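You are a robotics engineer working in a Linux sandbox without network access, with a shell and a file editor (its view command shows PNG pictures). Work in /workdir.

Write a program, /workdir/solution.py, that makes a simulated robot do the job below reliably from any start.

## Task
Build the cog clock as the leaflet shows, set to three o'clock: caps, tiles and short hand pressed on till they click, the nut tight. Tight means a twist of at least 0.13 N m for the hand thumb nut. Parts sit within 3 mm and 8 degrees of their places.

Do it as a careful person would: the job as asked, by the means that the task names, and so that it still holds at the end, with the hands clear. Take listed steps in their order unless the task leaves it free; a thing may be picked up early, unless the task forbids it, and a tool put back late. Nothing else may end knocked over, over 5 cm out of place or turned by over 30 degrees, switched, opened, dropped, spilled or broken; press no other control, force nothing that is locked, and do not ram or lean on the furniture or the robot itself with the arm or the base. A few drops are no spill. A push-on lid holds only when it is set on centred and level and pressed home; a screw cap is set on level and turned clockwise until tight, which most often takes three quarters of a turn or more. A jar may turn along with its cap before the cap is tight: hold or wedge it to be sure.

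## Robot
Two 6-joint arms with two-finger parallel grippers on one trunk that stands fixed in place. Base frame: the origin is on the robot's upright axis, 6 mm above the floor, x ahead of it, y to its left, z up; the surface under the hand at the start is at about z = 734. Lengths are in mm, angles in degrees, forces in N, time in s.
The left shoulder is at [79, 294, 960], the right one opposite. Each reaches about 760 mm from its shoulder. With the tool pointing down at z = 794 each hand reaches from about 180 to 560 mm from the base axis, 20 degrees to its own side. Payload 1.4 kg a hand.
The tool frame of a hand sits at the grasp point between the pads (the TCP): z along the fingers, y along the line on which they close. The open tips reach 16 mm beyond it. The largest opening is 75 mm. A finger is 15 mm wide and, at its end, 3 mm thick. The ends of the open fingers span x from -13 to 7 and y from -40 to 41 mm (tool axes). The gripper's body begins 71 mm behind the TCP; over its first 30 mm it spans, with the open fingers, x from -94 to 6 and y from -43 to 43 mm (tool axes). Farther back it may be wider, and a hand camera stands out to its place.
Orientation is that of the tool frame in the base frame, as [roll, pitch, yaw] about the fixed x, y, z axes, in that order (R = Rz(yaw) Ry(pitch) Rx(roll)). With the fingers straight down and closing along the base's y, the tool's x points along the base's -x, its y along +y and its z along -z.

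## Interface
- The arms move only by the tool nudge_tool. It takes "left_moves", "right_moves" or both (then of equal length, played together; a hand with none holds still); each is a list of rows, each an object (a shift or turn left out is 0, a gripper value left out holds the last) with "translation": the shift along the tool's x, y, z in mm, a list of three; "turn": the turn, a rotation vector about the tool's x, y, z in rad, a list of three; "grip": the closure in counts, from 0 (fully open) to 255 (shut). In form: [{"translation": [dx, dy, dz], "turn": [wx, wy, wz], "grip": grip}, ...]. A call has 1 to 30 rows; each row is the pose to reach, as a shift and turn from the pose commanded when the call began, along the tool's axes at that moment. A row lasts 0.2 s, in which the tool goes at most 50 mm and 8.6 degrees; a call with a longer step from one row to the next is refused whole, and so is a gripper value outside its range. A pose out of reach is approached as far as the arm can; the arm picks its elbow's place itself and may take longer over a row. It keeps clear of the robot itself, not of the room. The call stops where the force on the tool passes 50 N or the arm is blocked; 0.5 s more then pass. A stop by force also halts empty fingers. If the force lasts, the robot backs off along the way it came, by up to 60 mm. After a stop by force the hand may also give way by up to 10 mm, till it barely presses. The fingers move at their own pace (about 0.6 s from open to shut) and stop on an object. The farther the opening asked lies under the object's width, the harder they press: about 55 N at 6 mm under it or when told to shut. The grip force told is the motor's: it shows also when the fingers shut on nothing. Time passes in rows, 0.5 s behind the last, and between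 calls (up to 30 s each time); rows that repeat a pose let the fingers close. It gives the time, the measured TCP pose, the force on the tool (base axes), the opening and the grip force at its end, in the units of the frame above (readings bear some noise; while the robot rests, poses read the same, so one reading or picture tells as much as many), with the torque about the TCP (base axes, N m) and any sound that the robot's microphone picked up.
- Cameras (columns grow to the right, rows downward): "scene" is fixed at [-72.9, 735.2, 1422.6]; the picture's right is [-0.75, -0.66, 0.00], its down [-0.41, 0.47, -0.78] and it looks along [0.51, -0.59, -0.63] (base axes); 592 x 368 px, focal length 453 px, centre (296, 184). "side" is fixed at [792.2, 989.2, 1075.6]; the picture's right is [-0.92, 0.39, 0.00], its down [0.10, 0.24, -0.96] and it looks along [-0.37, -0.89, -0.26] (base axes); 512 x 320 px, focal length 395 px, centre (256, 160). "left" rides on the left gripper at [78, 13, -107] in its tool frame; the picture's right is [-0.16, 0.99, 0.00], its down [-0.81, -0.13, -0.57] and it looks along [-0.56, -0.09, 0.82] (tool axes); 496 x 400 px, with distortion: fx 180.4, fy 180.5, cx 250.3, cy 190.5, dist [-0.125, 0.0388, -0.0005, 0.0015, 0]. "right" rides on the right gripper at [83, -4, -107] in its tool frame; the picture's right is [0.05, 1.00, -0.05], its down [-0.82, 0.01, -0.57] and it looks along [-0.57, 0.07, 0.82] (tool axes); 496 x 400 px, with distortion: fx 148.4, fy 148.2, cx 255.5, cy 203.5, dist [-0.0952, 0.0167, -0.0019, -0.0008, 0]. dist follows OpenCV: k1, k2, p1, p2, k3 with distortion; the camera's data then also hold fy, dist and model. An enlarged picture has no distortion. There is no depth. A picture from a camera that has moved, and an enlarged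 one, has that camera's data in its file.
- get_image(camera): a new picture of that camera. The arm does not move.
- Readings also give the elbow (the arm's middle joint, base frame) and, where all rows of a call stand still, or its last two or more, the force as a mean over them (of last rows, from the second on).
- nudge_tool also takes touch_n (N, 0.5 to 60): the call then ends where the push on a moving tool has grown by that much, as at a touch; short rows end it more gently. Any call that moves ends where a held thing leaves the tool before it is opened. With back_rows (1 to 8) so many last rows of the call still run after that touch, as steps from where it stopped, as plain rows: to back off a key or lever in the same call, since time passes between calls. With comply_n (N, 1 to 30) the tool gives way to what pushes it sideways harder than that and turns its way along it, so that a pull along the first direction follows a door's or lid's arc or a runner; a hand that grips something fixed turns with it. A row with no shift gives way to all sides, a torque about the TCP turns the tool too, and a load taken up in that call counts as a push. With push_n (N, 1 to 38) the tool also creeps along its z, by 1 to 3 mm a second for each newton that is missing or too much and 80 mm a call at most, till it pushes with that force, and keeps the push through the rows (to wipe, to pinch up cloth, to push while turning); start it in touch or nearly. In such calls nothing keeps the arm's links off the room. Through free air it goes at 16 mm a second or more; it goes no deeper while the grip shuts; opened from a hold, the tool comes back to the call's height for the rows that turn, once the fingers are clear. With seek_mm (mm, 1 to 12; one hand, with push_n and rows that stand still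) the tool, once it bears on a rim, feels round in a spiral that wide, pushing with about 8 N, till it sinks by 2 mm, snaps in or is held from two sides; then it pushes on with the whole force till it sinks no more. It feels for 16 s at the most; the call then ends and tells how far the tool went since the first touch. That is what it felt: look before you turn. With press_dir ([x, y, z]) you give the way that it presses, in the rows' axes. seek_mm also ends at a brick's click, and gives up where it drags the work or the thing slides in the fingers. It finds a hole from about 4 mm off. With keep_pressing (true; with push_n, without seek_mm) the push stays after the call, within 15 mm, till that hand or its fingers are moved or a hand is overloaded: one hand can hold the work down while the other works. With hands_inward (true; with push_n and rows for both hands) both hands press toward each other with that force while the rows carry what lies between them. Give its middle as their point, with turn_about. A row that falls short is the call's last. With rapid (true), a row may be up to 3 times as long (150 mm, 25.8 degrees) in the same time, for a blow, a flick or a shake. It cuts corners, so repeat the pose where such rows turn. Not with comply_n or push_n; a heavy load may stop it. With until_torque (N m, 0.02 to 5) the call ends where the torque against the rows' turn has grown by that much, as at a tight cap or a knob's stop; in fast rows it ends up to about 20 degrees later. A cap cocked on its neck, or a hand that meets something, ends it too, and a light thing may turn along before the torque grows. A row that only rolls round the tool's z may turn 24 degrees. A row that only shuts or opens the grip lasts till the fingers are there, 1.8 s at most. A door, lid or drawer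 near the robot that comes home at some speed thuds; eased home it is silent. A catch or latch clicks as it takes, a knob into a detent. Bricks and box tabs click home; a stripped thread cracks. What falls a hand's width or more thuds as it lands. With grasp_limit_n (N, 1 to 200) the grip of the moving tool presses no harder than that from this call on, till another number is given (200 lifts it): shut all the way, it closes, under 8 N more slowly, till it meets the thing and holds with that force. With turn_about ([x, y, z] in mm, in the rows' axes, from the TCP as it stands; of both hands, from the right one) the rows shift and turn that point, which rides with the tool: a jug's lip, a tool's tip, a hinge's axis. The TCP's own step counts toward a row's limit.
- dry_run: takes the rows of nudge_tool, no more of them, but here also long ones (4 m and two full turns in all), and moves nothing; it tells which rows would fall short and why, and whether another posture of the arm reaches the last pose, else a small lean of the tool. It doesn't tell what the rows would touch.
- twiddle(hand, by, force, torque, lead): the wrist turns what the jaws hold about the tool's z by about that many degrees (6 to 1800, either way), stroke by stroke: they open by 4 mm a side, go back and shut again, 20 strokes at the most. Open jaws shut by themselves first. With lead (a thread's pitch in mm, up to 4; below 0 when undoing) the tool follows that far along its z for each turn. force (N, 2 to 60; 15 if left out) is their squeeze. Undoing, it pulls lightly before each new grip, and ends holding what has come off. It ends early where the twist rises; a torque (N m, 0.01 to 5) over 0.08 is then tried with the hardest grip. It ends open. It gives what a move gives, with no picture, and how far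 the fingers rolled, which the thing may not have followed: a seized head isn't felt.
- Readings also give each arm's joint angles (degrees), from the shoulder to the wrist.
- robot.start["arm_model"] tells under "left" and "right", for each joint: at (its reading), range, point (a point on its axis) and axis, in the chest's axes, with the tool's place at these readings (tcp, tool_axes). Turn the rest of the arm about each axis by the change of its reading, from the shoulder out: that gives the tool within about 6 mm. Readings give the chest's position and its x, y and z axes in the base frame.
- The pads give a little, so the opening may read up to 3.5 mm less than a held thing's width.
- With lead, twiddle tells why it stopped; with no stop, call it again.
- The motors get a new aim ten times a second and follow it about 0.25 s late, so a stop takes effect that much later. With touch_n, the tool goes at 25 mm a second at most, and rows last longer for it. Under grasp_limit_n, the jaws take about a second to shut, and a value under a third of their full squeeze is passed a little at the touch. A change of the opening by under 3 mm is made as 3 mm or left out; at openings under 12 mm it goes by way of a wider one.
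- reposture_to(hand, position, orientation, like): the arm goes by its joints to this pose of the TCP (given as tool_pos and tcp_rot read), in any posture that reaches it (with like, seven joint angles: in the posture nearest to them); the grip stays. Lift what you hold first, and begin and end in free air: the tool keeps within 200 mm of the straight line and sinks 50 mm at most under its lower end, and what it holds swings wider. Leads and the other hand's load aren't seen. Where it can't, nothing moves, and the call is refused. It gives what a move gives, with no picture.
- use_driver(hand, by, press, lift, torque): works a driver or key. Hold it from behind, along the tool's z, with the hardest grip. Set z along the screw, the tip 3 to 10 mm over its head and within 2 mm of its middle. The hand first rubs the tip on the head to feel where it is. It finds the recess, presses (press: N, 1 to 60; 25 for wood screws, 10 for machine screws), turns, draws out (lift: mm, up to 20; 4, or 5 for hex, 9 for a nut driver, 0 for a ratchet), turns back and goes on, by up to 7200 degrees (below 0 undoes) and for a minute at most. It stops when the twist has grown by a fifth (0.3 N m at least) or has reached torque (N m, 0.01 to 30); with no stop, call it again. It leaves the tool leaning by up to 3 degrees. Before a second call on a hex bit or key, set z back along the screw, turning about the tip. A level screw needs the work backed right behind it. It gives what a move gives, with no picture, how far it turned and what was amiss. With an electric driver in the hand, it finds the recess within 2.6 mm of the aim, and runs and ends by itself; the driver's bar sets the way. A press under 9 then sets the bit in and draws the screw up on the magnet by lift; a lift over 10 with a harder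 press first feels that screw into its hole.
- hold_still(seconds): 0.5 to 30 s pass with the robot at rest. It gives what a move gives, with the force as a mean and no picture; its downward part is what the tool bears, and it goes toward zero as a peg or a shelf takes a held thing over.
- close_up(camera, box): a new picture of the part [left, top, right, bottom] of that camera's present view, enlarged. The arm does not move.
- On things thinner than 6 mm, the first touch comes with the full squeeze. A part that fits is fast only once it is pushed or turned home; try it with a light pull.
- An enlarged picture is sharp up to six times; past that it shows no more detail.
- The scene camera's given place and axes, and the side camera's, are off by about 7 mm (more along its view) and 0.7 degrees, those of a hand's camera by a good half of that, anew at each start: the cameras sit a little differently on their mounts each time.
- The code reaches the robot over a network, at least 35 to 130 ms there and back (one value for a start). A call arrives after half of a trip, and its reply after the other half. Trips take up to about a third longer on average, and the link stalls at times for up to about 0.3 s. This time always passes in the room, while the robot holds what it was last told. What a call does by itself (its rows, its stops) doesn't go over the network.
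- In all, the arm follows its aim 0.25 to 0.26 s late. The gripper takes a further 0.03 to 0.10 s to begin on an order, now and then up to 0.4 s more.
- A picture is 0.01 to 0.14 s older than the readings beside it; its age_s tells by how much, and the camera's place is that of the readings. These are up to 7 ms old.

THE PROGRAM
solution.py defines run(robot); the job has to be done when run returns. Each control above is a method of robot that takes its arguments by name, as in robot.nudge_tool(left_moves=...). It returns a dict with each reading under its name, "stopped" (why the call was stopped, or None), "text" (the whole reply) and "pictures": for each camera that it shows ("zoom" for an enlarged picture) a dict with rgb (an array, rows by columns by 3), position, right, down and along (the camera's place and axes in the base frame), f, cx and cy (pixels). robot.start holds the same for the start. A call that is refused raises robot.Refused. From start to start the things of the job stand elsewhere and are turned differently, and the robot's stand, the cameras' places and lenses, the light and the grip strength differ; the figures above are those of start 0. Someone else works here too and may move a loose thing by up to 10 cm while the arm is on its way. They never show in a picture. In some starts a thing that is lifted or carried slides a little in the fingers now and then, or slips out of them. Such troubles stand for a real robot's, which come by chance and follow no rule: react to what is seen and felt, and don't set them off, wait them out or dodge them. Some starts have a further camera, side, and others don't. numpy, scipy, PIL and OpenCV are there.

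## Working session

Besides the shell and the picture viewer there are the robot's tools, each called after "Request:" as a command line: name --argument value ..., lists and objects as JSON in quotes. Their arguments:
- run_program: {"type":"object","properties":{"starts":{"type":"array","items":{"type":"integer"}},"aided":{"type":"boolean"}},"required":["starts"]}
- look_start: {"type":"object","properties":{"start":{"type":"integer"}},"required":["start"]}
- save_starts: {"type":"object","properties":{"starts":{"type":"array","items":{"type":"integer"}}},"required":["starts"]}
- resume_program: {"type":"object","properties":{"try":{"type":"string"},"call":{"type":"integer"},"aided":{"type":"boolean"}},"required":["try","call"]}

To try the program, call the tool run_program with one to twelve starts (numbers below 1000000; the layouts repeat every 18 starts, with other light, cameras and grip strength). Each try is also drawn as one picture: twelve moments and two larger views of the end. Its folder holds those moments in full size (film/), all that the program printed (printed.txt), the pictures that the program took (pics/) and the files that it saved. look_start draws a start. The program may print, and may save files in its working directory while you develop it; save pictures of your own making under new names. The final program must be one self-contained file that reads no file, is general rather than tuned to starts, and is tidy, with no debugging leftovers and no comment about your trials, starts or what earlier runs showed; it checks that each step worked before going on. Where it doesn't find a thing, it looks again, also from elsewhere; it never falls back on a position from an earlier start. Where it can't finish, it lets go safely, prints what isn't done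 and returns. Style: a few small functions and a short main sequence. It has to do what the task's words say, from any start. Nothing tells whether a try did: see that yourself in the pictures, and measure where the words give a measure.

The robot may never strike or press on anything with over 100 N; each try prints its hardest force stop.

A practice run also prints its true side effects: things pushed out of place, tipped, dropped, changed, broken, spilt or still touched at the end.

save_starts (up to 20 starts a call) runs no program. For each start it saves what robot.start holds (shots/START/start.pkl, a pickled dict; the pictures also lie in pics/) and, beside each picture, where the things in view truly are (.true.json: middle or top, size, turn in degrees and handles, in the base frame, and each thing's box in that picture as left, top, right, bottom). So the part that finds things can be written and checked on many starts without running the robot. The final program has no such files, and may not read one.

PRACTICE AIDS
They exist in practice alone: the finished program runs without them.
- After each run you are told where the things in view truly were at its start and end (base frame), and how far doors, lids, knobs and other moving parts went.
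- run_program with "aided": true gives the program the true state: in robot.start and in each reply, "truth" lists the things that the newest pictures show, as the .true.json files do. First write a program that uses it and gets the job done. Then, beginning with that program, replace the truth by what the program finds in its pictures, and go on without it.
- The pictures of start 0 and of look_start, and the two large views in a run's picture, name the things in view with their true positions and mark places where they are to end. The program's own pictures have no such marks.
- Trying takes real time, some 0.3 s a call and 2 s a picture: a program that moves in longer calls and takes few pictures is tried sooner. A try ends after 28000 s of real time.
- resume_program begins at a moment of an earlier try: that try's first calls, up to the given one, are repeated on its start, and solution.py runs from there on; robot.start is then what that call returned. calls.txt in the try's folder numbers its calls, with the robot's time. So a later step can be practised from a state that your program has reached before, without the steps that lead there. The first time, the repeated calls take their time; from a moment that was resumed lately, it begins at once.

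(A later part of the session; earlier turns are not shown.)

```bash
cd /workdir && cat src/l_handle.py
```

```text
# ---------------------------------------------------------------- taking parts and setting them down

def squared(part, hold):
    """The part's pose in the hand once the pads have centred it and turned it flush."""
    across = hold[1, :3] * [1, 1, 0]
    if part.kind == "tile":
        across = across * (abs(across) == abs(across).max())
    attitude = swing(hold[:3, :3] @ unit(across), Y) @ hold
    return at(apply(hold, part.middle) * [1, 0, 1], attitude) @ shift(-part.middle)


def alike(part, pose, other):
    """The pose; a round part's is turned about its axis to come nearest to the other."""
    poses = pose @ (SPINS if part.round else SPINS[:1])
    return poses[(poses * other)[:, :3, :3].sum((1, 2)).argmax()]


def check_grasp(arm):
    if arm.part and arm.opening < 1:
        part, arm.part = arm.part, None
        part.lose(arm.pose @ arm.hold)
        raise Setback(f"the {part.name} is not in the fingers")


def find_slipped(view, part, tool, hold):
    """The best match for a part that has tipped or slid in the fingers, marked down by how far: (merit, pose)."""
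    pads = (FINGERTIP - 3) * Z
    guesses = [tool @ shift(pads) @ turn(tip * Y) @ shift(-pads) @ hold for tip in range(-42, 43, 7)]
    guesses += [view.spin(part.shape, view.slide(part.hub, guess, 6, .5)[0][1]) for guess in guesses if part.hub]
    quality, pose = match(view, part.shape, guesses, 5, (4, 4, 2), grain=.5, tries=5)
    change = inverse(tool @ hold) @ pose
    return (quality > .33) * (quality - .06 - .03 * norm(change[:3, 3]) - .003 * tilt(change)), pose


def sight_held(arm):
    """Measures how the part sits in the fingers, unless it is hidden, and returns the picture."""
    check_grasp(arm)
    part = arm.part
    view = arm.look(apply(arm.pose @ arm.hold, part.middle), part.radius + 16)
    tool = view.pose @ inverse(arm.mount)
    shape, in_sight = arm.bench.unhidden(view, part.shape, tool @ arm.hold)
    hits = [match(view, shape, [tool @ arm.hold], 2, (1, 2, .3), grain=.35, tries=2)] if in_sight > .5 else [(0, None)]
    if in_sight > .8 and hits[0][0] < .42:
        hits.append(find_slipped(view, part, tool, arm.hold))
    quality, pose = max(hits, key=lambda hit: hit[0])
    if quality > .13:
        arm.hold = inverse(tool) @ pose
    elif in_sight > .8:
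        raise Setback(f"the {part.name} does not sit right in the fingers")
    return view


def approach(arms, part, detour):
    """Brings a hand over the part and makes sure of it from close by: (arm, tool pose, whether it suits the seat)."""
    for attempt in range(4):
        just_seen = part.pose is None and attempt > 1
        if part.pose is None:
            search(arms, part)
        arm, grip, direct = choose_grip(arms, part, detour)
        before = part.pose
        arm.travel(shift(24 * Z) @ before @ grip, jaws=width(part, grip) + PLAY)
        part.lose(before)
        view = arm.look(part.last_seen, part.radius + 25)
        expected = rate(view, part, *match(view, part.shape, [before], 18, (2, 4, 8)))
        identify(view, arm.bench, part.last_seen, True, [expected])
        if part.pose is None and just_seen:
            part.pose = before
        if part.pose is not None:
            change = inverse(before) @ alike(part, part.pose, before)
            if norm(change[:3, 3]) < 20 and norm(turn_of(change)) < 10:
                return arm, before @ change @ grip, direct
    raise Setback(f"the {part.name} is hard to make out")


def pick(arm, part, goal):
    """Shuts the fingers gently on the part, and hard only once they have found its width."""
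    arm.play(paced([arm.aim, shift(14 * Z) @ goal], 8) + paced([shift(14 * Z) @ goal, shift(-Z) @ goal], 5))
    arm.creep(goal)
    arm.hold = squared(part, inverse(arm.pose) @ part.pose)
    part.lose(part.pose)
    arm.grip(0, grasp_limit_n=12)
    if not -4 < arm.opening - width(part, inverse(arm.hold)) < 2.5:
        part.missed.append(goal)
        let_go(arm, width(part, inverse(arm.hold)))
        raise Setback(f"the fingers have missed the {part.name}")
    arm.part = part
    arm.play([arm.aim] * 2 + paced([arm.aim, shift(18 * Z) @ arm.aim], 10), grasp_limit_n=200)
    sight_held(arm)


def let_go(arm, size=None):
    if arm.part:
        arm.part.lose(arm.pose @ arm.hold)
    arm.part = None
    arm.grip(min((size or arm.opening) + PLAY, WIDEST), grasp_limit_n=200)
    arm.glide(shift(22 * Z) @ arm.aim, 8)


def set_down(arms, arm):
    """Puts the held part on the mat, from where it can be taken with a better grip or by the other hand."""
    part, goal = arm.part, choose_rest(arms, arm)
    arm.travel(shift(8 * Z) @ goal)
    arm.glide(shift(-3 * Z) @ goal, 3)
    check_grasp(arm)
    pose = arm.pose @ arm.hold
    let_go(arm)
    part.pose = level(pose) if tilt(pose) < 35 else None


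# ---------------------------------------------------------------- putting parts on the panel

def track_panel(arm, *closer):
    """The panel's pose as this hand sees it now; closer pictures sharpen it."""
    bench, shape = arm.bench, arm.bench.dial()
    views = [arm.look(bench.panel[:3, 3], 150), *closer]
    for view in views if arm.part else []:
        view.cover(apply(arm.pose @ arm.hold, arm.part.points))
    quality, pose = match(views[0], shape, [bench.panel @ turn(by * Z) for by in (-2, 0, 2)], 10, (1.5, 1.5, 4),
                          tries=1)
    if quality < .3:
        rough = bench.panel
        for span in (40, 12):
            rough = fit_rim(views[0], rough, 114 * bench.scale, span)
        guesses = np.array([guess @ turn(by * Z) for guess in (pose, rough) for by in range(-14, 15, 2)])
        hits = [match(views[0], shape, guesses @ turn(by * Z), 6, (2, 2, 5)) for by in (0, 30, -30, -60)]
        quality, pose = max(hits, key=lambda hit: hit[0] + .1 * (hit is hits[0]))
    if quality < .18 or tilt(pose) > 6:
        raise Setback("the panel is not to be made out")
    pose = fit(views, shape, pose, (1, 1, 3), (4, 2))
    bench.move_panel(at((*pose[:2, 3], bench.panel[2, 3]), level(pose)))
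    return pose


def sight_seat(arm, seat):
    """Where the seat is, and where the held part is from there."""
    panel = track_panel(arm, sight_held(arm))
    place = alike(arm.part, panel @ seat, arm.pose @ arm.hold)
    return place, (inverse(place) @ arm.pose @ arm.hold)[:3, 3]


def thread_on(arm, seat):
    """Works the held part down its pin until it rests, and returns the tool's pose for the part fully home."""
    part, bias, misses = arm.part, np.zeros(2), 0
    rests_at = 5.5 if part.kind == "nut" else 3.6 if part.clicks else 2.5
    arm.travel(arm.bench.panel @ seat @ shift((part.pin + 7) * Z) @ inverse(arm.hold))
    arm.bench.clicked = False
    place, error = sight_seat(arm, seat)
    while misses < 8:
        on_pin = error[2] < part.pin - 1.5 and norm(error[:2]) < 4.5
        height = error[2] if on_pin else part.pin
        aside = bias + polar(min(max(misses - 1, 0), 2.5), 2.4 * misses)[0]
        start, end = (place @ shift(*aside, z) @ inverse(arm.hold) for z in (height + 2, max(height - 7, -1)))
        arm.play(paced([arm.aim, start], 4) + arm.stirred(start, end))
        if part.clicks and arm.bench.clicked:
            return arm.pose
        place, error = sight_seat(arm, seat)
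        if error[2] < rests_at and norm(error[:2]) < 3.5:
            return place @ inverse(arm.hold)
        if error[2] > height - 2 or norm(error[:2]) > 4.5:
            bias = .5 * error[:2] if height < part.pin - 4 else np.clip(bias - .5 * error[:2], -3, 3)
            misses += 1
    raise Setback(f"the {part.name} does not go onto its pin")


def hold_down(arm, tool):
    """Sets the other hand on the panel, if it can get there, so that a press near the rim does not tip it."""
    other, prop = arm.partner, choose_prop(arm, tool)
    if prop is None:
        return
    other.parked = False
    with contextlib.suppress(Setback):
        other.cross(shift(16 * Z) @ prop, jaws=0)
        other.glide(shift(-2 * Z) @ prop, 4)
        other.glide(other.loaded(shift(-2 * Z) @ prop, -12 * Z), 3)
    if not other.order_known:
        other.park()


def press(arm, home):
    """Pushes straight down, harder and harder, until it clicks; the orders follow the arm as its joints give."""
    for force in (12, 22, 29, 33, 36, 39, 42, 44, 44):
        if arm.bench.clicked or arm.reply["stopped"] or norm(arm.force) > 40:
            break
        goal = arm.loaded(home if force < 30 else arm.pose, -force * Z)
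        arm.play([between(arm.aim, goal, share) for share in (.35, .7, 1)])
    arm.play([between(arm.aim, home, share) for share in (.35, .7, 1)])


def press_from_above(arms, part):
    """Presses on the part's top with the fingertips; they straddle the spindle where it stands in the way."""
    top, panel = apply(part.pose, 2 * part.middle), arms[0].bench.panel
    tools = np.array([shift(top) @ tool_attitude(heading, lean) @ shift(-min(lean / 2, 4), 0, -FINGERTIP)
                      for heading in range(0, 360, 10) for lean in range(0, 55, 5)])
    arm = min(arms, key=lambda arm: strain(arm, tools).min() - (top - panel[:3, 3]) @ unit(arm.linkage.points[0]) / 8)
    tool = inverse(panel) @ tools[strain(arm, tools).argmin()]
    arm.travel(panel @ shift(max(part.pin - 4, 8) * Z) @ tool, jaws=12 if part.hub else 0, settle=True)
    home = track_panel(arm) @ tool
    if part.kind == "tile":
        hold_down(arm, home)
    arm.glide(shift(2 * Z) @ home, 4)
    arm.creep(shift(3 * Z) @ home)
    arm.glide(shift(-4 * Z) @ arm.aim, 2)
    press(arm, home)
    arm.glide(shift(25 * Z) @ home)
    confirm(arm, part, part.pose)


def sight_seated(arm, part, pose):
    """How well the part is seen at its seat, and its pose from there."""
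    place = track_panel(arm) @ part.seat
    pose = at(place[:3, 3], level(pose))
    guesses = [pose @ turn(by * Z) @ turn(droop * Y) for by in (-12, -6, -3, 0, 3, 6, 12)
               for droop in ((0, 5, 10) if part.kind == "hand" else (0,))]
    view = arm.look(apply(pose, part.middle), part.radius + 20)
    shape, in_sight = arm.bench.unhidden(view, part.shape, pose)
    quality, pose = match(view, shape, guesses, 6, (2, 4, 2), grain=.5, tries=9) if in_sight > .7 else (0, pose)
    return quality, inverse(place) @ pose


def confirm(arm, part, pose):
    """Checks that the part sits squarely on its pin with the fingers off it, and notes how high."""
    arm.partner.park()
    quality, error = sight_seated(arm, part, pose)
    if quality < .25 or norm(error[:2, 3]) > 3:
        for viewpoint in arm.viewpoints(pose[:3, 3], 260)[:1]:
            arm.travel(viewpoint)
            quality, error = sight_seated(arm, part, pose)
    askew = quality > .2 and not part.round and abs(turn_of(error)[2]) > 5 + 3 * arm.bench.clicked
    if askew or not arm.bench.clicked and (quality < .2 or norm(error[:2, 3]) > 4):
        part.lose(arm.bench.panel @ part.seat @ error)
        raise Setback(f"the {part.name} does not sit squarely on its pin")
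    part.proud = error[2, 3]


def mount(arm, seat):
    part = arm.part
    home = thread_on(arm, seat)
    if part.kind == "tile" and closes_poorly(part, inverse(arm.hold)) and not arm.bench.clicked:
        hold_down(arm, home)
    if part.clicks:
        press(arm, home)
    pose = arm.pose @ arm.hold
    let_go(arm)
    confirm(arm, part, pose)
    part.pose, part.done = arm.bench.panel @ part.seat, True
    for _ in range(3):
        if part.clicks and not arm.bench.clicked:
            press_from_above([arm, arm.partner], part)
    if part.clicks and not arm.bench.clicked:
        print(f"No click was heard from the {part.name}.")


def build_in(arms, part):
    """Fetches the part and puts it on its pin, starting afresh after each setback."""
    for attempt in range(12):
        try:
            for arm in arms:
                check_grasp(arm)
                if arm.part:
                    set_down(arms, arm)
            arm, goal, direct = approach(arms, part, 4 + 2 * attempt)
            pick(arm, part, goal)
            seat, cost = choose_seat(arm)
            if direct and cost < 8 + attempt:
                return mount(arm, seat)
        except Setback as setback:
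            print(f"Trying again: {setback}.")
            if part.done:
                part.lose(part.pose)
    raise Setback(f"the {part.name} could not be put on")


# ---------------------------------------------------------------- the nut

PITCH = .7  # mm for each turn
TIGHT = .26  # N m over the arm's own friction: well past the 0.13 asked for, and short of turning the panel


def nut_grip(panel, nut, heading, lean, rise):
    """The tool's pose round the nut, with the fingertips so high over its seat."""
    centre = apply(panel @ nut.seat, (rise + (5 - lean / 12) * np.sin(np.radians(lean))) * Z)
    return at(centre, swing(Z, panel[:3, 2]) @ tool_attitude(heading, lean)) @ shift(-lean / 12, 0, -FINGERTIP)


def choose_stroke(arms, nut):
    """The arm, lean and headings, in clockwise order, for the longest easy stroke about the spindle."""
    plans = []
    for arm, lean, half in itertools.product(arms, range(5, 40, 5), (32, 48, 64)):
        headings = arm.linkage.heading(nut.pose[:3, 3]) + np.arange(half, -half - 1, -8)
        tools = np.array([nut_grip(arm.bench.panel, nut, heading, lean, 5) for heading in headings])
        plans.append((strain(arm, tools).max() + 120 / half, arm, lean, headings))
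    return min(plans, key=lambda plan: plan[0])[1:]


def ready_stroke(arm, nut, origin, headings, lean, rise):
    """Steers the open fingers round the nut, a little aside if the panel has wandered, and returns a stroke's poses."""
    for look in range(3):
        panel = track_panel(arm)
        stroke = np.array([nut_grip(panel, nut, heading, lean, rise) for heading in headings])
        across = stroke[0, :3, 1]
        stroke[:, :3, 3] += across * np.clip(.25 * (origin - panel)[:3, 3] @ across, -2, 2)
        if norm(apply(arm.pose - stroke[0], FINGERTIP * Z)) < 1.5:
            break
        if look == 0:
            arm.glide(stroke[0], 5)
        arm.creep(stroke[0])
    return stroke


def turn_nut(arm, stroke, twists):
    """Makes one stroke, bearing on the panel and in small steps once the twist rises; tells whether it came tight."""
    idle, rises, done, tight = min(np.median(twists), .15), [0], 1, False
    while done < len(stroke) and not (tight or arm.reply["stopped"]):
        count = 1 if done == 1 or max(twists[-4:]) > idle + .1 else 3
        arm.play([arm.loaded(pose, -15 * Z) for pose in stroke[done:done + count]])
        twists.append(arm.twist(arm.bench.panel[:3, 3]))
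        rises.append(twists[-1] - idle)
        done, tight = min(done + count, len(stroke)), np.mean(rises[-2:]) > TIGHT
    arm.play([between(arm.aim, stroke[done - 1], .6)])
    arm.play([arm.aim, *stroke[done - 1::-1]], arm.opening + PLAY + 2)
    return tight or np.median(rises) > .65 * TIGHT


def screw_down(arms, nut):
    """Turns the nut, gripping it above the long hand's hub, until it has come tight in two strokes running."""
    arm, lean, headings = choose_stroke(arms, nut)
    twists, outcomes, misses, arm.bench.clicked = [.08], [], 0, False
    arm.travel(nut_grip(arm.bench.panel, nut, headings[0], lean, 22), jaws=nut.sides[0] + PLAY)
    origin = track_panel(arm)
    while sum(outcomes[-2:]) < 2 and misses < 4 and (turns := len(outcomes) * np.ptp(headings) / 360) < 10:
        rise = 3 + .85 * np.clip(nut.proud + .3 - PITCH * turns, 0, 4) - .4 * misses
        stroke = ready_stroke(arm, nut, origin, headings, lean, rise)
        arm.grip(0)
        if arm.opening > nut.sides[0] / 2:
            outcomes.append(turn_nut(arm, stroke, twists))
        else:
            misses += 1
            arm.grip(nut.sides[0] + PLAY)
    let_go(arm)
    confirm(arm, nut, nut.pose)
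    if sum(outcomes[-2:]) < 2 or nut.proud > 2.2:
        raise Setback("the nut is not yet down tight")


def tighten(arms, nut):
    for _ in range(5):
        try:
            if not nut.done:
                build_in(arms, nut)
            return screw_down(arms, nut)
        except Setback as setback:
            print(f"Trying again: {setback}.")
    raise Setback("the nut could not be screwed down")


# ---------------------------------------------------------------- the job

def withdraw(arms):
    for arm in sorted(arms, key=lambda arm: arm.parked):
        for _ in range(3):
            try:
                check_grasp(arm)
                if arm.part:
                    set_down(arms, arm)
                arm.park()
            except (Setback, arm.robot.Refused) as setback:
                print(f"While withdrawing: {setback}.")


def run(robot):
    bench = Bench()
    left, right = arms = [Arm(robot, side, bench) for side in ("left", "right")]
    left.partner, right.partner = right, left
    try:
        calibrate(arms, bench)
        survey(arms, bench)
        for part in bench.parts:
            build_in(arms, part)
        tighten(arms, bench.parts[-1])
    except (Setback, robot.Refused) as setback:
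        missing = [part.name for part in bench.parts if not part.done]
        print(f"Not done: {setback}. The nut is not tight; still to be put on: {', '.join(missing) or 'nothing'}.")
    withdraw(arms)
```

```bash
cd /workdir && cat src/a_geometry.py src/b_edges.py src/c_kit.py src/d_view.py
```

```text
"""Builds the cog clock: finds each part by its edges, then steers it onto its pin by sight and touch."""
import contextlib
import itertools
import re

import cv2
import numpy as np
from scipy.optimize import least_squares
from scipy.spatial import KDTree
from scipy.spatial.transform import Rotation

X, Y, Z = np.eye(3)


# ---------------------------------------------------------------- poses (4 x 4, mm and degrees)

def shift(*offset):
    pose = np.eye(4)
    pose[:3, 3] = np.ravel(offset)
    return pose


def turn(vector):
    pose = np.eye(4)
    pose[:3, :3] = cv2.Rodrigues(np.radians(vector))[0]
    return pose


def turn_of(pose):
    return Rotation.from_matrix(pose[:3, :3]).as_rotvec(degrees=True)


def at(position, attitude):
    pose = np.eye(4)
    pose[:3, :3], pose[:3, 3] = attitude[:3, :3], position
    return pose


def inverse(pose):
    return at(-pose[:3, :3].T @ pose[:3, 3], pose.T)


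def apply(pose, points):
    return np.asarray(points, float) @ pose[:3, :3].T + pose[:3, 3]


def norm(vectors):
    return np.linalg.norm(vectors, axis=-1)


def unit(vectors):
    return vectors / (norm(vectors)[..., None] + 1e-12)


def angle(a, b):
    return np.degrees(np.arccos(np.clip(unit(a) @ unit(b), -1, 1)))


def tilt(pose):
    return angle(pose[:3, 2], Z)


def level(pose):
    return at(pose[:3, 3], swing(pose[:3, 2], Z) @ pose)


def swing(a, b):
    """The shortest turn that takes direction a to direction b."""
    axis = np.cross(a, b)
    return turn(unit(axis if norm(axis) > 1e-9 else np.cross(a, [.6, .7, .4])) * angle(a, b))


# ---------------------------------------------------------------- shapes as tables of edge points

# A row holds: point, tangent, the normals of the two faces that meet there, kind, and polarity
# (1 where the picture is brighter on the left of the tangent, -1 where darker, 0 where it may be either).
RIDGE, GROOVE, OUTLINE = 0, 1, 2


def circle(radius=1.0, count=36):
    a = np.linspace(0, 2 * np.pi, count, endpoint=False)
    return radius / np.cos(np.pi / count) * np.c_[np.cos(a), np.sin(a)]


def rounded_box(length, width, radius):
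    a = np.radians([q * 90 + d for q in range(4) for d in (0, 30, 60, 90)])
    corners = np.repeat([[1, 1], [-1, 1], [-1, -1], [1, -1]], 4, axis=0)
    return corners * [length / 2 - radius, width / 2 - radius] + radius * np.c_[np.cos(a), np.sin(a)]


def segment(a, b, normals, kind, polarity=0, step=1.6):
    count = max(1, round(norm(b - a) / step))
    return [[*(a + (b - a) * (i + .5) / count), *unit(b - a), *normals[0], *normals[1], kind, polarity]
            for i in range(count)]


def flat(polygon, z, polarity=0, step=1.6):
    """Edges of a figure on a face that looks up; polygons run anticlockwise."""
    points = np.c_[polygon, np.full(len(polygon), z)]
    return np.array([row for a, b in zip(points, np.roll(points, -1, 0))
                     for row in segment(a, b, (Z, Z), RIDGE, polarity, step)])


def loft(sections, stands=False):
    """Edges of a body given by its sections, (polygon, height) from the foot up."""
    rings = np.array([np.c_[polygon, np.full(len(polygon), z)] for polygon, z in sections])
    after = np.roll(rings, -1, 1)
    walls = unit(np.cross((after - rings)[:-1], np.diff(rings, axis=0)))
    lid = np.tile(Z, (1, rings.shape[1], 1))
    faces = np.concatenate([lid if stands else -lid, walls, lid])
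    rows = []
    for level, i in np.ndindex(rings.shape[:2]):
        kind = GROOVE if stands and level == 0 else RIDGE
        rows += segment(rings[level, i], after[level, i], faces[level:level + 2, i], kind)
        if level:
            rows += segment(rings[level - 1, i], rings[level, i], walls[level - 1, [i - 1, i]], OUTLINE)
    return np.array(rows)


def solid(polygon, profile, stands=False):
    return loft([(np.multiply(polygon, factor), z) for factor, z in profile], stands)


def moved(edges, pose):
    edges = edges.copy()
    edges[:, :12] = (edges[:, :12].reshape(-1, 3) @ pose[:3, :3].T).reshape(-1, 12)
    edges[:, :3] += pose[:3, 3]
    return edges


def behind(points, eye, posts):
    """Which points are hidden from the eye by upright cylinders (x, y, radius, foot, top)."""
    hidden = np.zeros(len(points), bool)
    ray = eye - points + 1e-9
    for x, y, radius, foot, top in posts:
        ends = (np.array([[foot + .2], [top - .2]]) - points[:, 2]) / ray[:, 2]
        first, last = np.clip(ends.min(0), 0, 1), np.clip(ends.max(0), 0, 1)
        offset = points[:, :2] - [x, y]
        nearest = np.clip(-(offset * ray[:, :2]).sum(1) / norm(ray[:, :2]) ** 2, first, last)
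        hidden |= (last > first) & (norm(offset + nearest[:, None] * ray[:, :2]) < radius - .2)
    return hidden


class Shape:
    def __init__(self, edges, posts=()):
        self.edges, self.posts = np.vstack(edges), list(posts)

    def scaled(self, factor):
        return Shape([self.edges * np.r_[[factor] * 3, np.ones(11)]], np.multiply(self.posts, factor))

    def turned_part(self, radius):
        """The edges within the radius that look the same however the shape is turned about its axis."""
        out = norm(self.edges[:, :2])
        return Shape([self.edges[(abs((self.edges[:, :2] * self.edges[:, 3:5]).sum(1)) < .15 * out) & (out < radius)]])

    def visible(self, eye):
        e = self.edges
        view = eye - e[:, :3]
        one, two = (view * e[:, 6:9]).sum(1) > 0, (view * e[:, 9:12]).sum(1) > 0
        e = e[np.choose(e[:, 12].astype(int), [one | two, one & two, one != two])]
        return e[~behind(e[:, :3], eye, self.posts)]


# ---------------------------------------------------------------- the kit, at its nominal size

FACE_HEIGHT, PANEL_RADIUS, MAT_THICKNESS, MAT_BORDER = 28, 120, 11, 8


def polar(radius, angles):
    return np.c_[radius * np.cos(angles), radius * np.sin(angles)]


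def on_dial(hour, radius, height=0):
    """A place in the panel's frame: z up from its face, y toward twelve o'clock."""
    return shift(radius * np.sin(hour * np.pi / 6), radius * np.cos(hour * np.pi / 6), height)


def panel_shape():
    def pin(radius, foot, top):
        return solid(circle(1, 12), [(radius, foot), (radius, top - 1.2), (radius - 1.2, top)], True)

    edges = [flat(circle(114, 120), 0, -1, 9), flat(circle(118, 120), 0, 1, 9), pin(2, 57, 64.6),
             solid(circle(1, 24), [(7, 0), (7, 40)], True), solid(circle(1, 18), [(4.5, 40), (4.5, 47.5)], True)]
    posts = [(0, 0, 7, 0, 40), (0, 0, 4.5, 40, 56), (0, 0, 2, 56, 65)]
    for hour in range(12):
        if hour % 3:
            edges.append(moved(flat(circle(3, 12), 0, 1), on_dial(hour, 100)))
        else:
            edges.append(moved(pin(2.5, 0, 5.8), on_dial(hour, 98)))
            posts.append((*on_dial(hour, 98)[:2, 3], 2.5, 0, 5))
    for hour in range(0, 12, 2):
        place, (collar, top) = on_dial(hour, 50), (1, 11) if hour % 4 else (14, 32)
        edges += [moved(flat(circle(6, 24), collar, 1), place), moved(pin(2.5, collar, top), place)]
        posts += [(*place[:2, 3], 6, 0, collar), (*place[:2, 3], 2.5, collar, top)]
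    return Shape(edges, posts)


def cog_shape(teeth, spokes, radius):
    flanks = 2 * np.pi / teeth * np.add.outer(np.arange(teeth), [-.308, -.141, .141, .308]).ravel()
    edges = [flat(polar(radius - np.tile([4, 0, 0, 4], teeth), flanks), 4, step=3),
             solid(circle(), [(8.9, 4), (8.9, 11.8)], True), flat(circle(2.95, 16), 12.2, -1)]
    half, across = np.pi / spokes, np.linspace(-1, 1, 7)
    for middle in half * np.arange(1, 2 * spokes, 2):
        window = [polar(r, middle + steps * (half - 2 / r))
                  for r, steps in ((radius - 9.1, across), (11.6, across[::-2]))]
        edges.append(flat(np.vstack(window), 4, step=2.5))
    return Shape(edges, [(0, 0, radius, 0, 4), (0, 0, 8.9, 4, 12)])


def strokes(lines, width, z):
    boxes = []
    for a, b in np.array(lines, float):
        side = unit(b - a)[::-1] * [width / 2, -width / 2]
        boxes.append(np.float32([a + side, b + side, b - side, a - side]))
    edges = np.vstack([flat(box, z, -1) for box in boxes])
    return edges[[all(cv2.pointPolygonTest(box, tuple(p), True) < .05 for box in boxes) for p in edges[:, :2]]]


def hole_below(radius):
    return moved(flat(circle(radius, 20), 0), turn(180 * X))


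def tile_shape(numeral, length):
    letters = {"I": (3.6, [(0, 0)]), "V": (9, [(0, -3.35), (0, 3.35)]), "X": (9, [(-3.7, 3.7), (3.7, -3.7)])}
    x, lines = -sum(letters[letter][0] for letter in numeral) / 2, []
    for width, legs in map(letters.get, numeral):
        lines += [[(x + width / 2 + foot, -6), (x + width / 2 + head, 6)] for foot, head in legs]
        x += width
    underline = [[(1.9 - length / 2, -7.4), (length / 2 - 1.9, -7.4)]]
    return Shape([solid(rounded_box(length, 18, 2), [(1, 0), (1, 10)]), hole_below(2.7),
                  strokes(lines, 2.06, 10.4), strokes(underline, 1.28, 10.4)],
                 [(k * (length / 2 - 9), 0, 9, 0, 10) for k in (-1, 1)])


def hand_shape(length, neck, spade, height, hole):
    half = [(neck + 7, spade), (neck, 1.8), (8, 2.8), (-8, 3.5), (-16, 4.1)]
    outline = np.array([(length, 0)] + half + [(x, -y) for x, y in half[::-1]])
    blade = [(x, 0, 1.5, 0, 2) for x in np.arange(-14, length - 2, 6)]
    return Shape([solid(outline, [(1, 0), (1, 2)]), solid(circle(), [(9, 0), (9, height)]), flat(hole, height, -1, 1)],
                 [(0, 0, 9, -1, height)] + blade)


def cap_shape():
    return Shape([solid(circle(), [(8, .5), (8, 9), (5, 11)]), hole_below(2.7)], [(0, 0, 8, 0, 9)])


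def nut_shape():
    return Shape([solid(circle(), [(8.6, .8), (8.6, 9.2), (7.8, 10)]), flat(circle(3.05, 16), 10),
                  flat(circle(2.3, 16), 9.3, -1), hole_below(2.5)], [(0, 0, 8.6, .8, 9.2)])


# ---------------------------------------------------------------- matching shapes to a picture

SPINS = np.array([turn(by * Z) for by in range(0, 360, 2)])
COMPASS = circle(1, 12)[:6]


def camera_pose(picture):
    u, _, v = np.linalg.svd(np.column_stack([picture["right"], picture["down"], picture["along"]]))
    return at(picture["position"], u @ v)


def edge_features(image):
    """Four channels: the doubled direction of colour edges, and the direction in which it gets brighter."""
    image = cv2.GaussianBlur(image, (0, 0), .7)
    light = cv2.GaussianBlur(image.mean(2), (0, 0), 2)[..., None] + 15
    gx, gy = (cv2.Scharr(image, -1, *order) / (32 * light) for order in ((1, 0), (0, 1)))
    doubled = np.dstack([(gx * gx - gy * gy).sum(2), 2 * (gx * gy).sum(2)])
    rising = np.dstack([gx.mean(2), gy.mean(2)])
    floor = .03 ** 2 + .25 * cv2.dilate(norm(doubled), np.ones((5, 5)))
    return np.dstack([doubled / (norm(doubled) + floor)[..., None],
                      rising / np.sqrt(norm(rising) ** 2 + floor / 1.5)[..., None]])


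def edge_codes(normals, polarity):
    nx, ny = normals.T
    either = polarity == 0
    return np.c_[either * (nx * nx - ny * ny), either * 2 * nx * ny, polarity * nx, polarity * ny]


def sample(image, pixels):
    grid = pixels.reshape(len(pixels), -1, 2).astype(np.float32)
    values = cv2.remap(image, grid, None, cv2.INTER_LINEAR, borderMode=cv2.BORDER_REPLICATE)
    return values.reshape(pixels.shape[:-1] + image.shape[2:])


def balanced(support, normals):
    """The support for edge points, averaged so that it is high only if edges of every direction have some."""
    weights = (normals @ COMPASS.T) ** 4
    return ((support @ weights / (weights.sum(0) + 3)).min(-1) + support.mean(-1)) / 2


class View:
    """An enlarged picture, with the camera's pose and a mask of what is clear of the robot's fingers."""

    def __init__(self, picture, pose):
        self.image = picture["rgb"].astype(np.float32)
        self.smooth = cv2.GaussianBlur(self.image, (0, 0), .8)
        self.focal, self.centre = picture["f"], np.array([picture["cx"], picture["cy"]]) - .5
        self.pose = pose
        self.clear = np.pad(np.ones(np.subtract(self.image.shape[:2], 6), np.uint8), 3)
        self.cache = {}

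    def project(self, points):
        local = apply(inverse(self.pose), points)
        return local[..., :2] / np.maximum(local[..., 2:], 1) * self.focal + self.centre

    def rays(self, pixels):
        flat_rays = (np.asarray(pixels) - self.centre) / self.focal
        return np.concatenate([flat_rays, np.ones_like(flat_rays[..., :1])], -1) @ self.pose[:3, :3].T

    def on_level(self, pixels, height):
        rays, eye = self.rays(pixels), self.pose[:3, 3]
        return eye + rays * (height - eye[2]) / np.minimum(rays[..., 2:], -1e-3)

    def depth(self, point):
        return (point - self.pose[:3, 3]) @ self.pose[:3, 2]

    def cover(self, corners):
        hull = cv2.convexHull(np.clip(self.project(corners), -2e4, 2e4).astype(np.int32))
        cv2.fillConvexPoly(self.clear, hull, 0)
        self.cache = {}

    def features(self, shrink, blur):
        if (shrink, blur) not in self.cache:
            image, clear = (cv2.resize(layer, None, fx=1 / shrink, fy=1 / shrink, interpolation=cv2.INTER_AREA)
                            for layer in (self.image, self.clear))
            features = edge_features(image) * clear[..., None]
            self.cache[shrink, blur] = cv2.GaussianBlur(features, (0, 0), blur) if blur else features
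        return self.cache[shrink, blur]

    def edges(self, shape, pose, masked=True):
        """The shape's edge points in sight: place, pixel, normal in the picture and polarity."""
        rows = shape.visible(apply(inverse(pose), self.pose[:3, 3]))
        points = apply(pose, rows[:, :3])
        pixels = self.project(points)
        along = unit(self.project(apply(pose, rows[:, :3] + .01 * rows[:, 3:6])) - pixels)
        keep = sample(self.clear, pixels) > 0 if masked and len(rows) else slice(None)
        return points[keep], pixels[keep], (along[:, ::-1] * [1, -1])[keep], rows[keep, 13]

    def quality(self, shape, pose):
        """How well edges of all directions bear the pose out: about 0 by chance, 0.5 for a good match."""
        _, pixels, normals, polarity = self.edges(shape, pose)
        if len(pixels) < 12:
            return 0.
        shrink = int(np.clip(round(self.focal / self.depth(pose[:3, 3]) / 2.2), 1, 5))
        seen = sample(self.features(shrink, 0), (pixels + .5) / shrink - .5)
        in_sight = len(pixels) / len(self.edges(shape, pose, masked=False)[0])
        return balanced((seen * edge_codes(normals, polarity)).sum(1), normals) * min(in_sight / .55, 1)

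    def warmth(self, point):
        """The log of red over blue round about a point."""
        ring = np.vstack([circle(4, 12), circle(6, 12)]) @ self.pose[:3, :2].T
        return np.clip(np.median(np.log(sample(self.smooth, self.project(point + ring)) + 10) @ [1, 0, -1]), -.6, .9)

    def slide(self, shape, pose, reach, grain):
        """Slides the shape across the line of sight, up to reach mm in steps of grain mm: [(score, pose), ...]."""
        depth = self.depth(pose[:3, 3])
        shrink = max(1, round(grain * self.focal / depth))
        features = self.features(shrink, .8)
        _, pixels, normals, polarity = self.edges(shape, pose, masked=False)
        cells = np.round((pixels + .5) / shrink - .5).astype(int)
        room = int(reach * self.focal / depth / shrink) + 1
        keep = ((cells > -room) & (cells < np.add(features.shape[1::-1], room - 1))).all(1)
        if depth < 20 or not keep.any():
            return [(0., pose)]
        low, high = cells[keep].min(0), cells[keep].max(0) + 1
        (x, y), codes = (cells[keep] - low).T, edge_codes(normals, polarity)[keep]
        stamp = np.zeros((*(high - low)[::-1], 4), np.float32)
        np.add.at(stamp, (y, x), codes)
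        window = cv2.warpAffine(features, np.c_[np.eye(2), room - low], tuple(map(int, high - low + 2 * room)))
        sums = cv2.matchTemplate(window, stamp, cv2.TM_CCORR).T
        summits = sums == cv2.dilate(sums, np.ones((3, 3)))
        peaks = np.argwhere(summits)[np.argsort(-sums[summits])[:12]]
        scores = balanced((window[y + peaks[:, 1:], x + peaks[:, :1]] * codes).sum(2), normals[keep]) * keep.mean()
        steps = (peaks - room) * shrink * depth / self.focal @ self.pose[:3, :2].T
        return [(scores[best], shift(steps[best]) @ pose) for best in np.argsort(-scores)[:4]]

    def spin(self, shape, pose):
        """The pose, turned about the shape's own axis to where it matches best."""
        rows = shape.edges[shape.edges[:, 11] > .99]
        ends = [self.project(apply(pose, points @ SPINS[:, :3, :3].transpose(0, 2, 1)))
                for points in (rows[:, :3], rows[:, :3] + .01 * rows[:, 3:6])]
        normals = (unit(ends[1] - ends[0])[..., ::-1] * [1, -1]).reshape(-1, 2)
        shrink = max(1, round(.7 * self.focal / self.depth(pose[:3, 3])))
        seen = sample(self.features(shrink, .8), (ends[0] + .5) / shrink - .5)
        scores = (seen * edge_codes(normals, np.tile(rows[:, 13], len(SPINS))).reshape(seen.shape)).sum((1, 2))
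        return pose @ SPINS[scores.argmax()]

    def offsets(self, shape, pose, reach):
        """Distances (px) from the shape's edges to the picture's, their weights and their slopes by the pose."""
        points, pixels, normals, polarity = self.edges(shape, pose)
        if len(points) == 0:
            return np.zeros(0), np.zeros(0), np.zeros((0, 6))
        steps = np.arange(-reach - 1, reach + 1.01, .5)
        lines = pixels[:, None] + steps[:, None] * normals[:, None]
        along = normals[:, None, ::-1] * [1.2, -1.2]
        profile = sum(sample(self.smooth, lines + k * along) for k in (-1, 0, 1)) / 3
        change, steps = profile[:, 2:] - profile[:, :-2], steps[1:-1]
        strength = norm(change) / (profile.mean((1, 2))[:, None] + 20) * (change.sum(2) * polarity[:, None] >= 0)
        before, here, after = strength[:, :-2], strength[:, 1:-1], strength[:, 2:]
        merit = ((here > before) & (here >= after)) * np.sqrt(here) * np.exp(-(steps[1:-1] / reach) ** 2)
        best = np.arange(len(points)), merit.argmax(1)
        found = merit[best] > 0
        bend = np.minimum(before[best] - 2 * here[best] + after[best], -1e-9)
        offset = steps[1:-1][best[1]] + found * .25 * (before[best] - after[best]) / bend
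        weight = found * np.clip(here[best] / .1, 0, 1) / (1 + (2 * offset / reach) ** 2) ** 2
        local = apply(inverse(self.pose), points)
        slope = np.c_[normals, -(normals * local[:, :2]).sum(1) / local[:, 2]] * self.focal / local[:, 2:]
        slope = slope @ self.pose[:3, :3].T
        return offset, weight, np.c_[np.radians(np.cross(points - pose[:3, 3], slope)), slope]


def fit(views, shape, pose, doubt, reaches=(8, 5, 3, 2)):
    """Draws the shape onto the pictures' edges; doubt is how far off its tilt, turn and place may be."""
    expected, prior = pose, np.repeat(doubt, (2, 1, 3)) ** -2.
    for reach in reaches:
        for _ in range(5):
            offset, weight, slope = map(np.concatenate, zip(*(view.offsets(shape, pose, reach) for view in views)))
            weight = weight * 2 / reach ** 2
            back = np.r_[turn_of(expected @ inverse(pose)), expected[:3, 3] - pose[:3, 3]]
            step = np.linalg.solve(slope.T @ (slope * weight[:, None]) + np.diag(prior),
                                   slope.T @ (weight * offset) + prior * back)
            pose = at(pose[:3, 3] + step[3:], turn(step[:3]) @ pose)
            if np.all(abs(slope @ step) < reach / 15):
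                break
    return pose


def match(view, shape, guesses, reach, doubt=(8, 8, 10), grain=.8, tries=3):
    """The best fit near any of the guessed poses: (quality, pose)."""
    slid = sorted((hit for guess in guesses for hit in view.slide(shape, guess, reach, grain)), key=lambda hit: -hit[0])
    fitted = [fit([view], shape, pose, doubt) for _, pose in slid[:tries]]
    return max(((view.quality(shape, pose), pose) for pose in fitted), key=lambda hit: hit[0])


def fit_rim(view, pose, radius, span):
    """Moves a rough pose of the panel so that its brass rim lies on the ring that the picture shows."""
    a, radii = np.radians(np.arange(0, 360, 3)), radius + np.arange(-span, span, .7)
    pixels = view.project(apply(pose, radii[:, None] * np.c_[np.cos(a), np.sin(a), 0 * a][:, None]))
    colour = np.log(sample(view.smooth, pixels) + 10)
    rise = colour[:, 4:] - colour[:, :-4]
    brass = np.clip(rise[..., 0], 0, 1) * (rise[..., 0] - rise[..., 2]) * sample(view.clear, pixels[:, 2:-2])
    rows = np.flatnonzero(brass.max(1) > .03)
    if len(rows) < 20:
        return pose
    columns, a = brass[rows].argmax(1) + 2, a[rows]
    waves = np.c_[1 + 0 * a, np.cos(a), np.sin(a), np.cos(2 * a), np.sin(2 * a)]
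    draws = np.random.default_rng(0).integers(len(rows), size=(300, 6))
    ovals = (np.linalg.pinv(waves[draws]) @ radii[columns][draws][..., None])[..., 0]
    close = abs(ovals @ waves.T - radii[columns]) < 2
    rays, eye = view.rays(pixels[rows, columns][close[close.sum(1).argmax()]]), view.pose[:3, 3]

    def misfit(change):
        back = inverse(pose @ at(change[3:], turn(change[:3])))
        origin, directions = apply(back, eye), rays @ back[:3, :3].T
        hits = origin - directions * origin[2] / directions[:, 2:]
        return np.r_[norm(hits) - radius, change * np.repeat([.15, .02], 3)]

    change = least_squares(misfit, np.zeros(6), loss="soft_l1").x
    return pose @ at(change[3:], turn(change[:3]))
```

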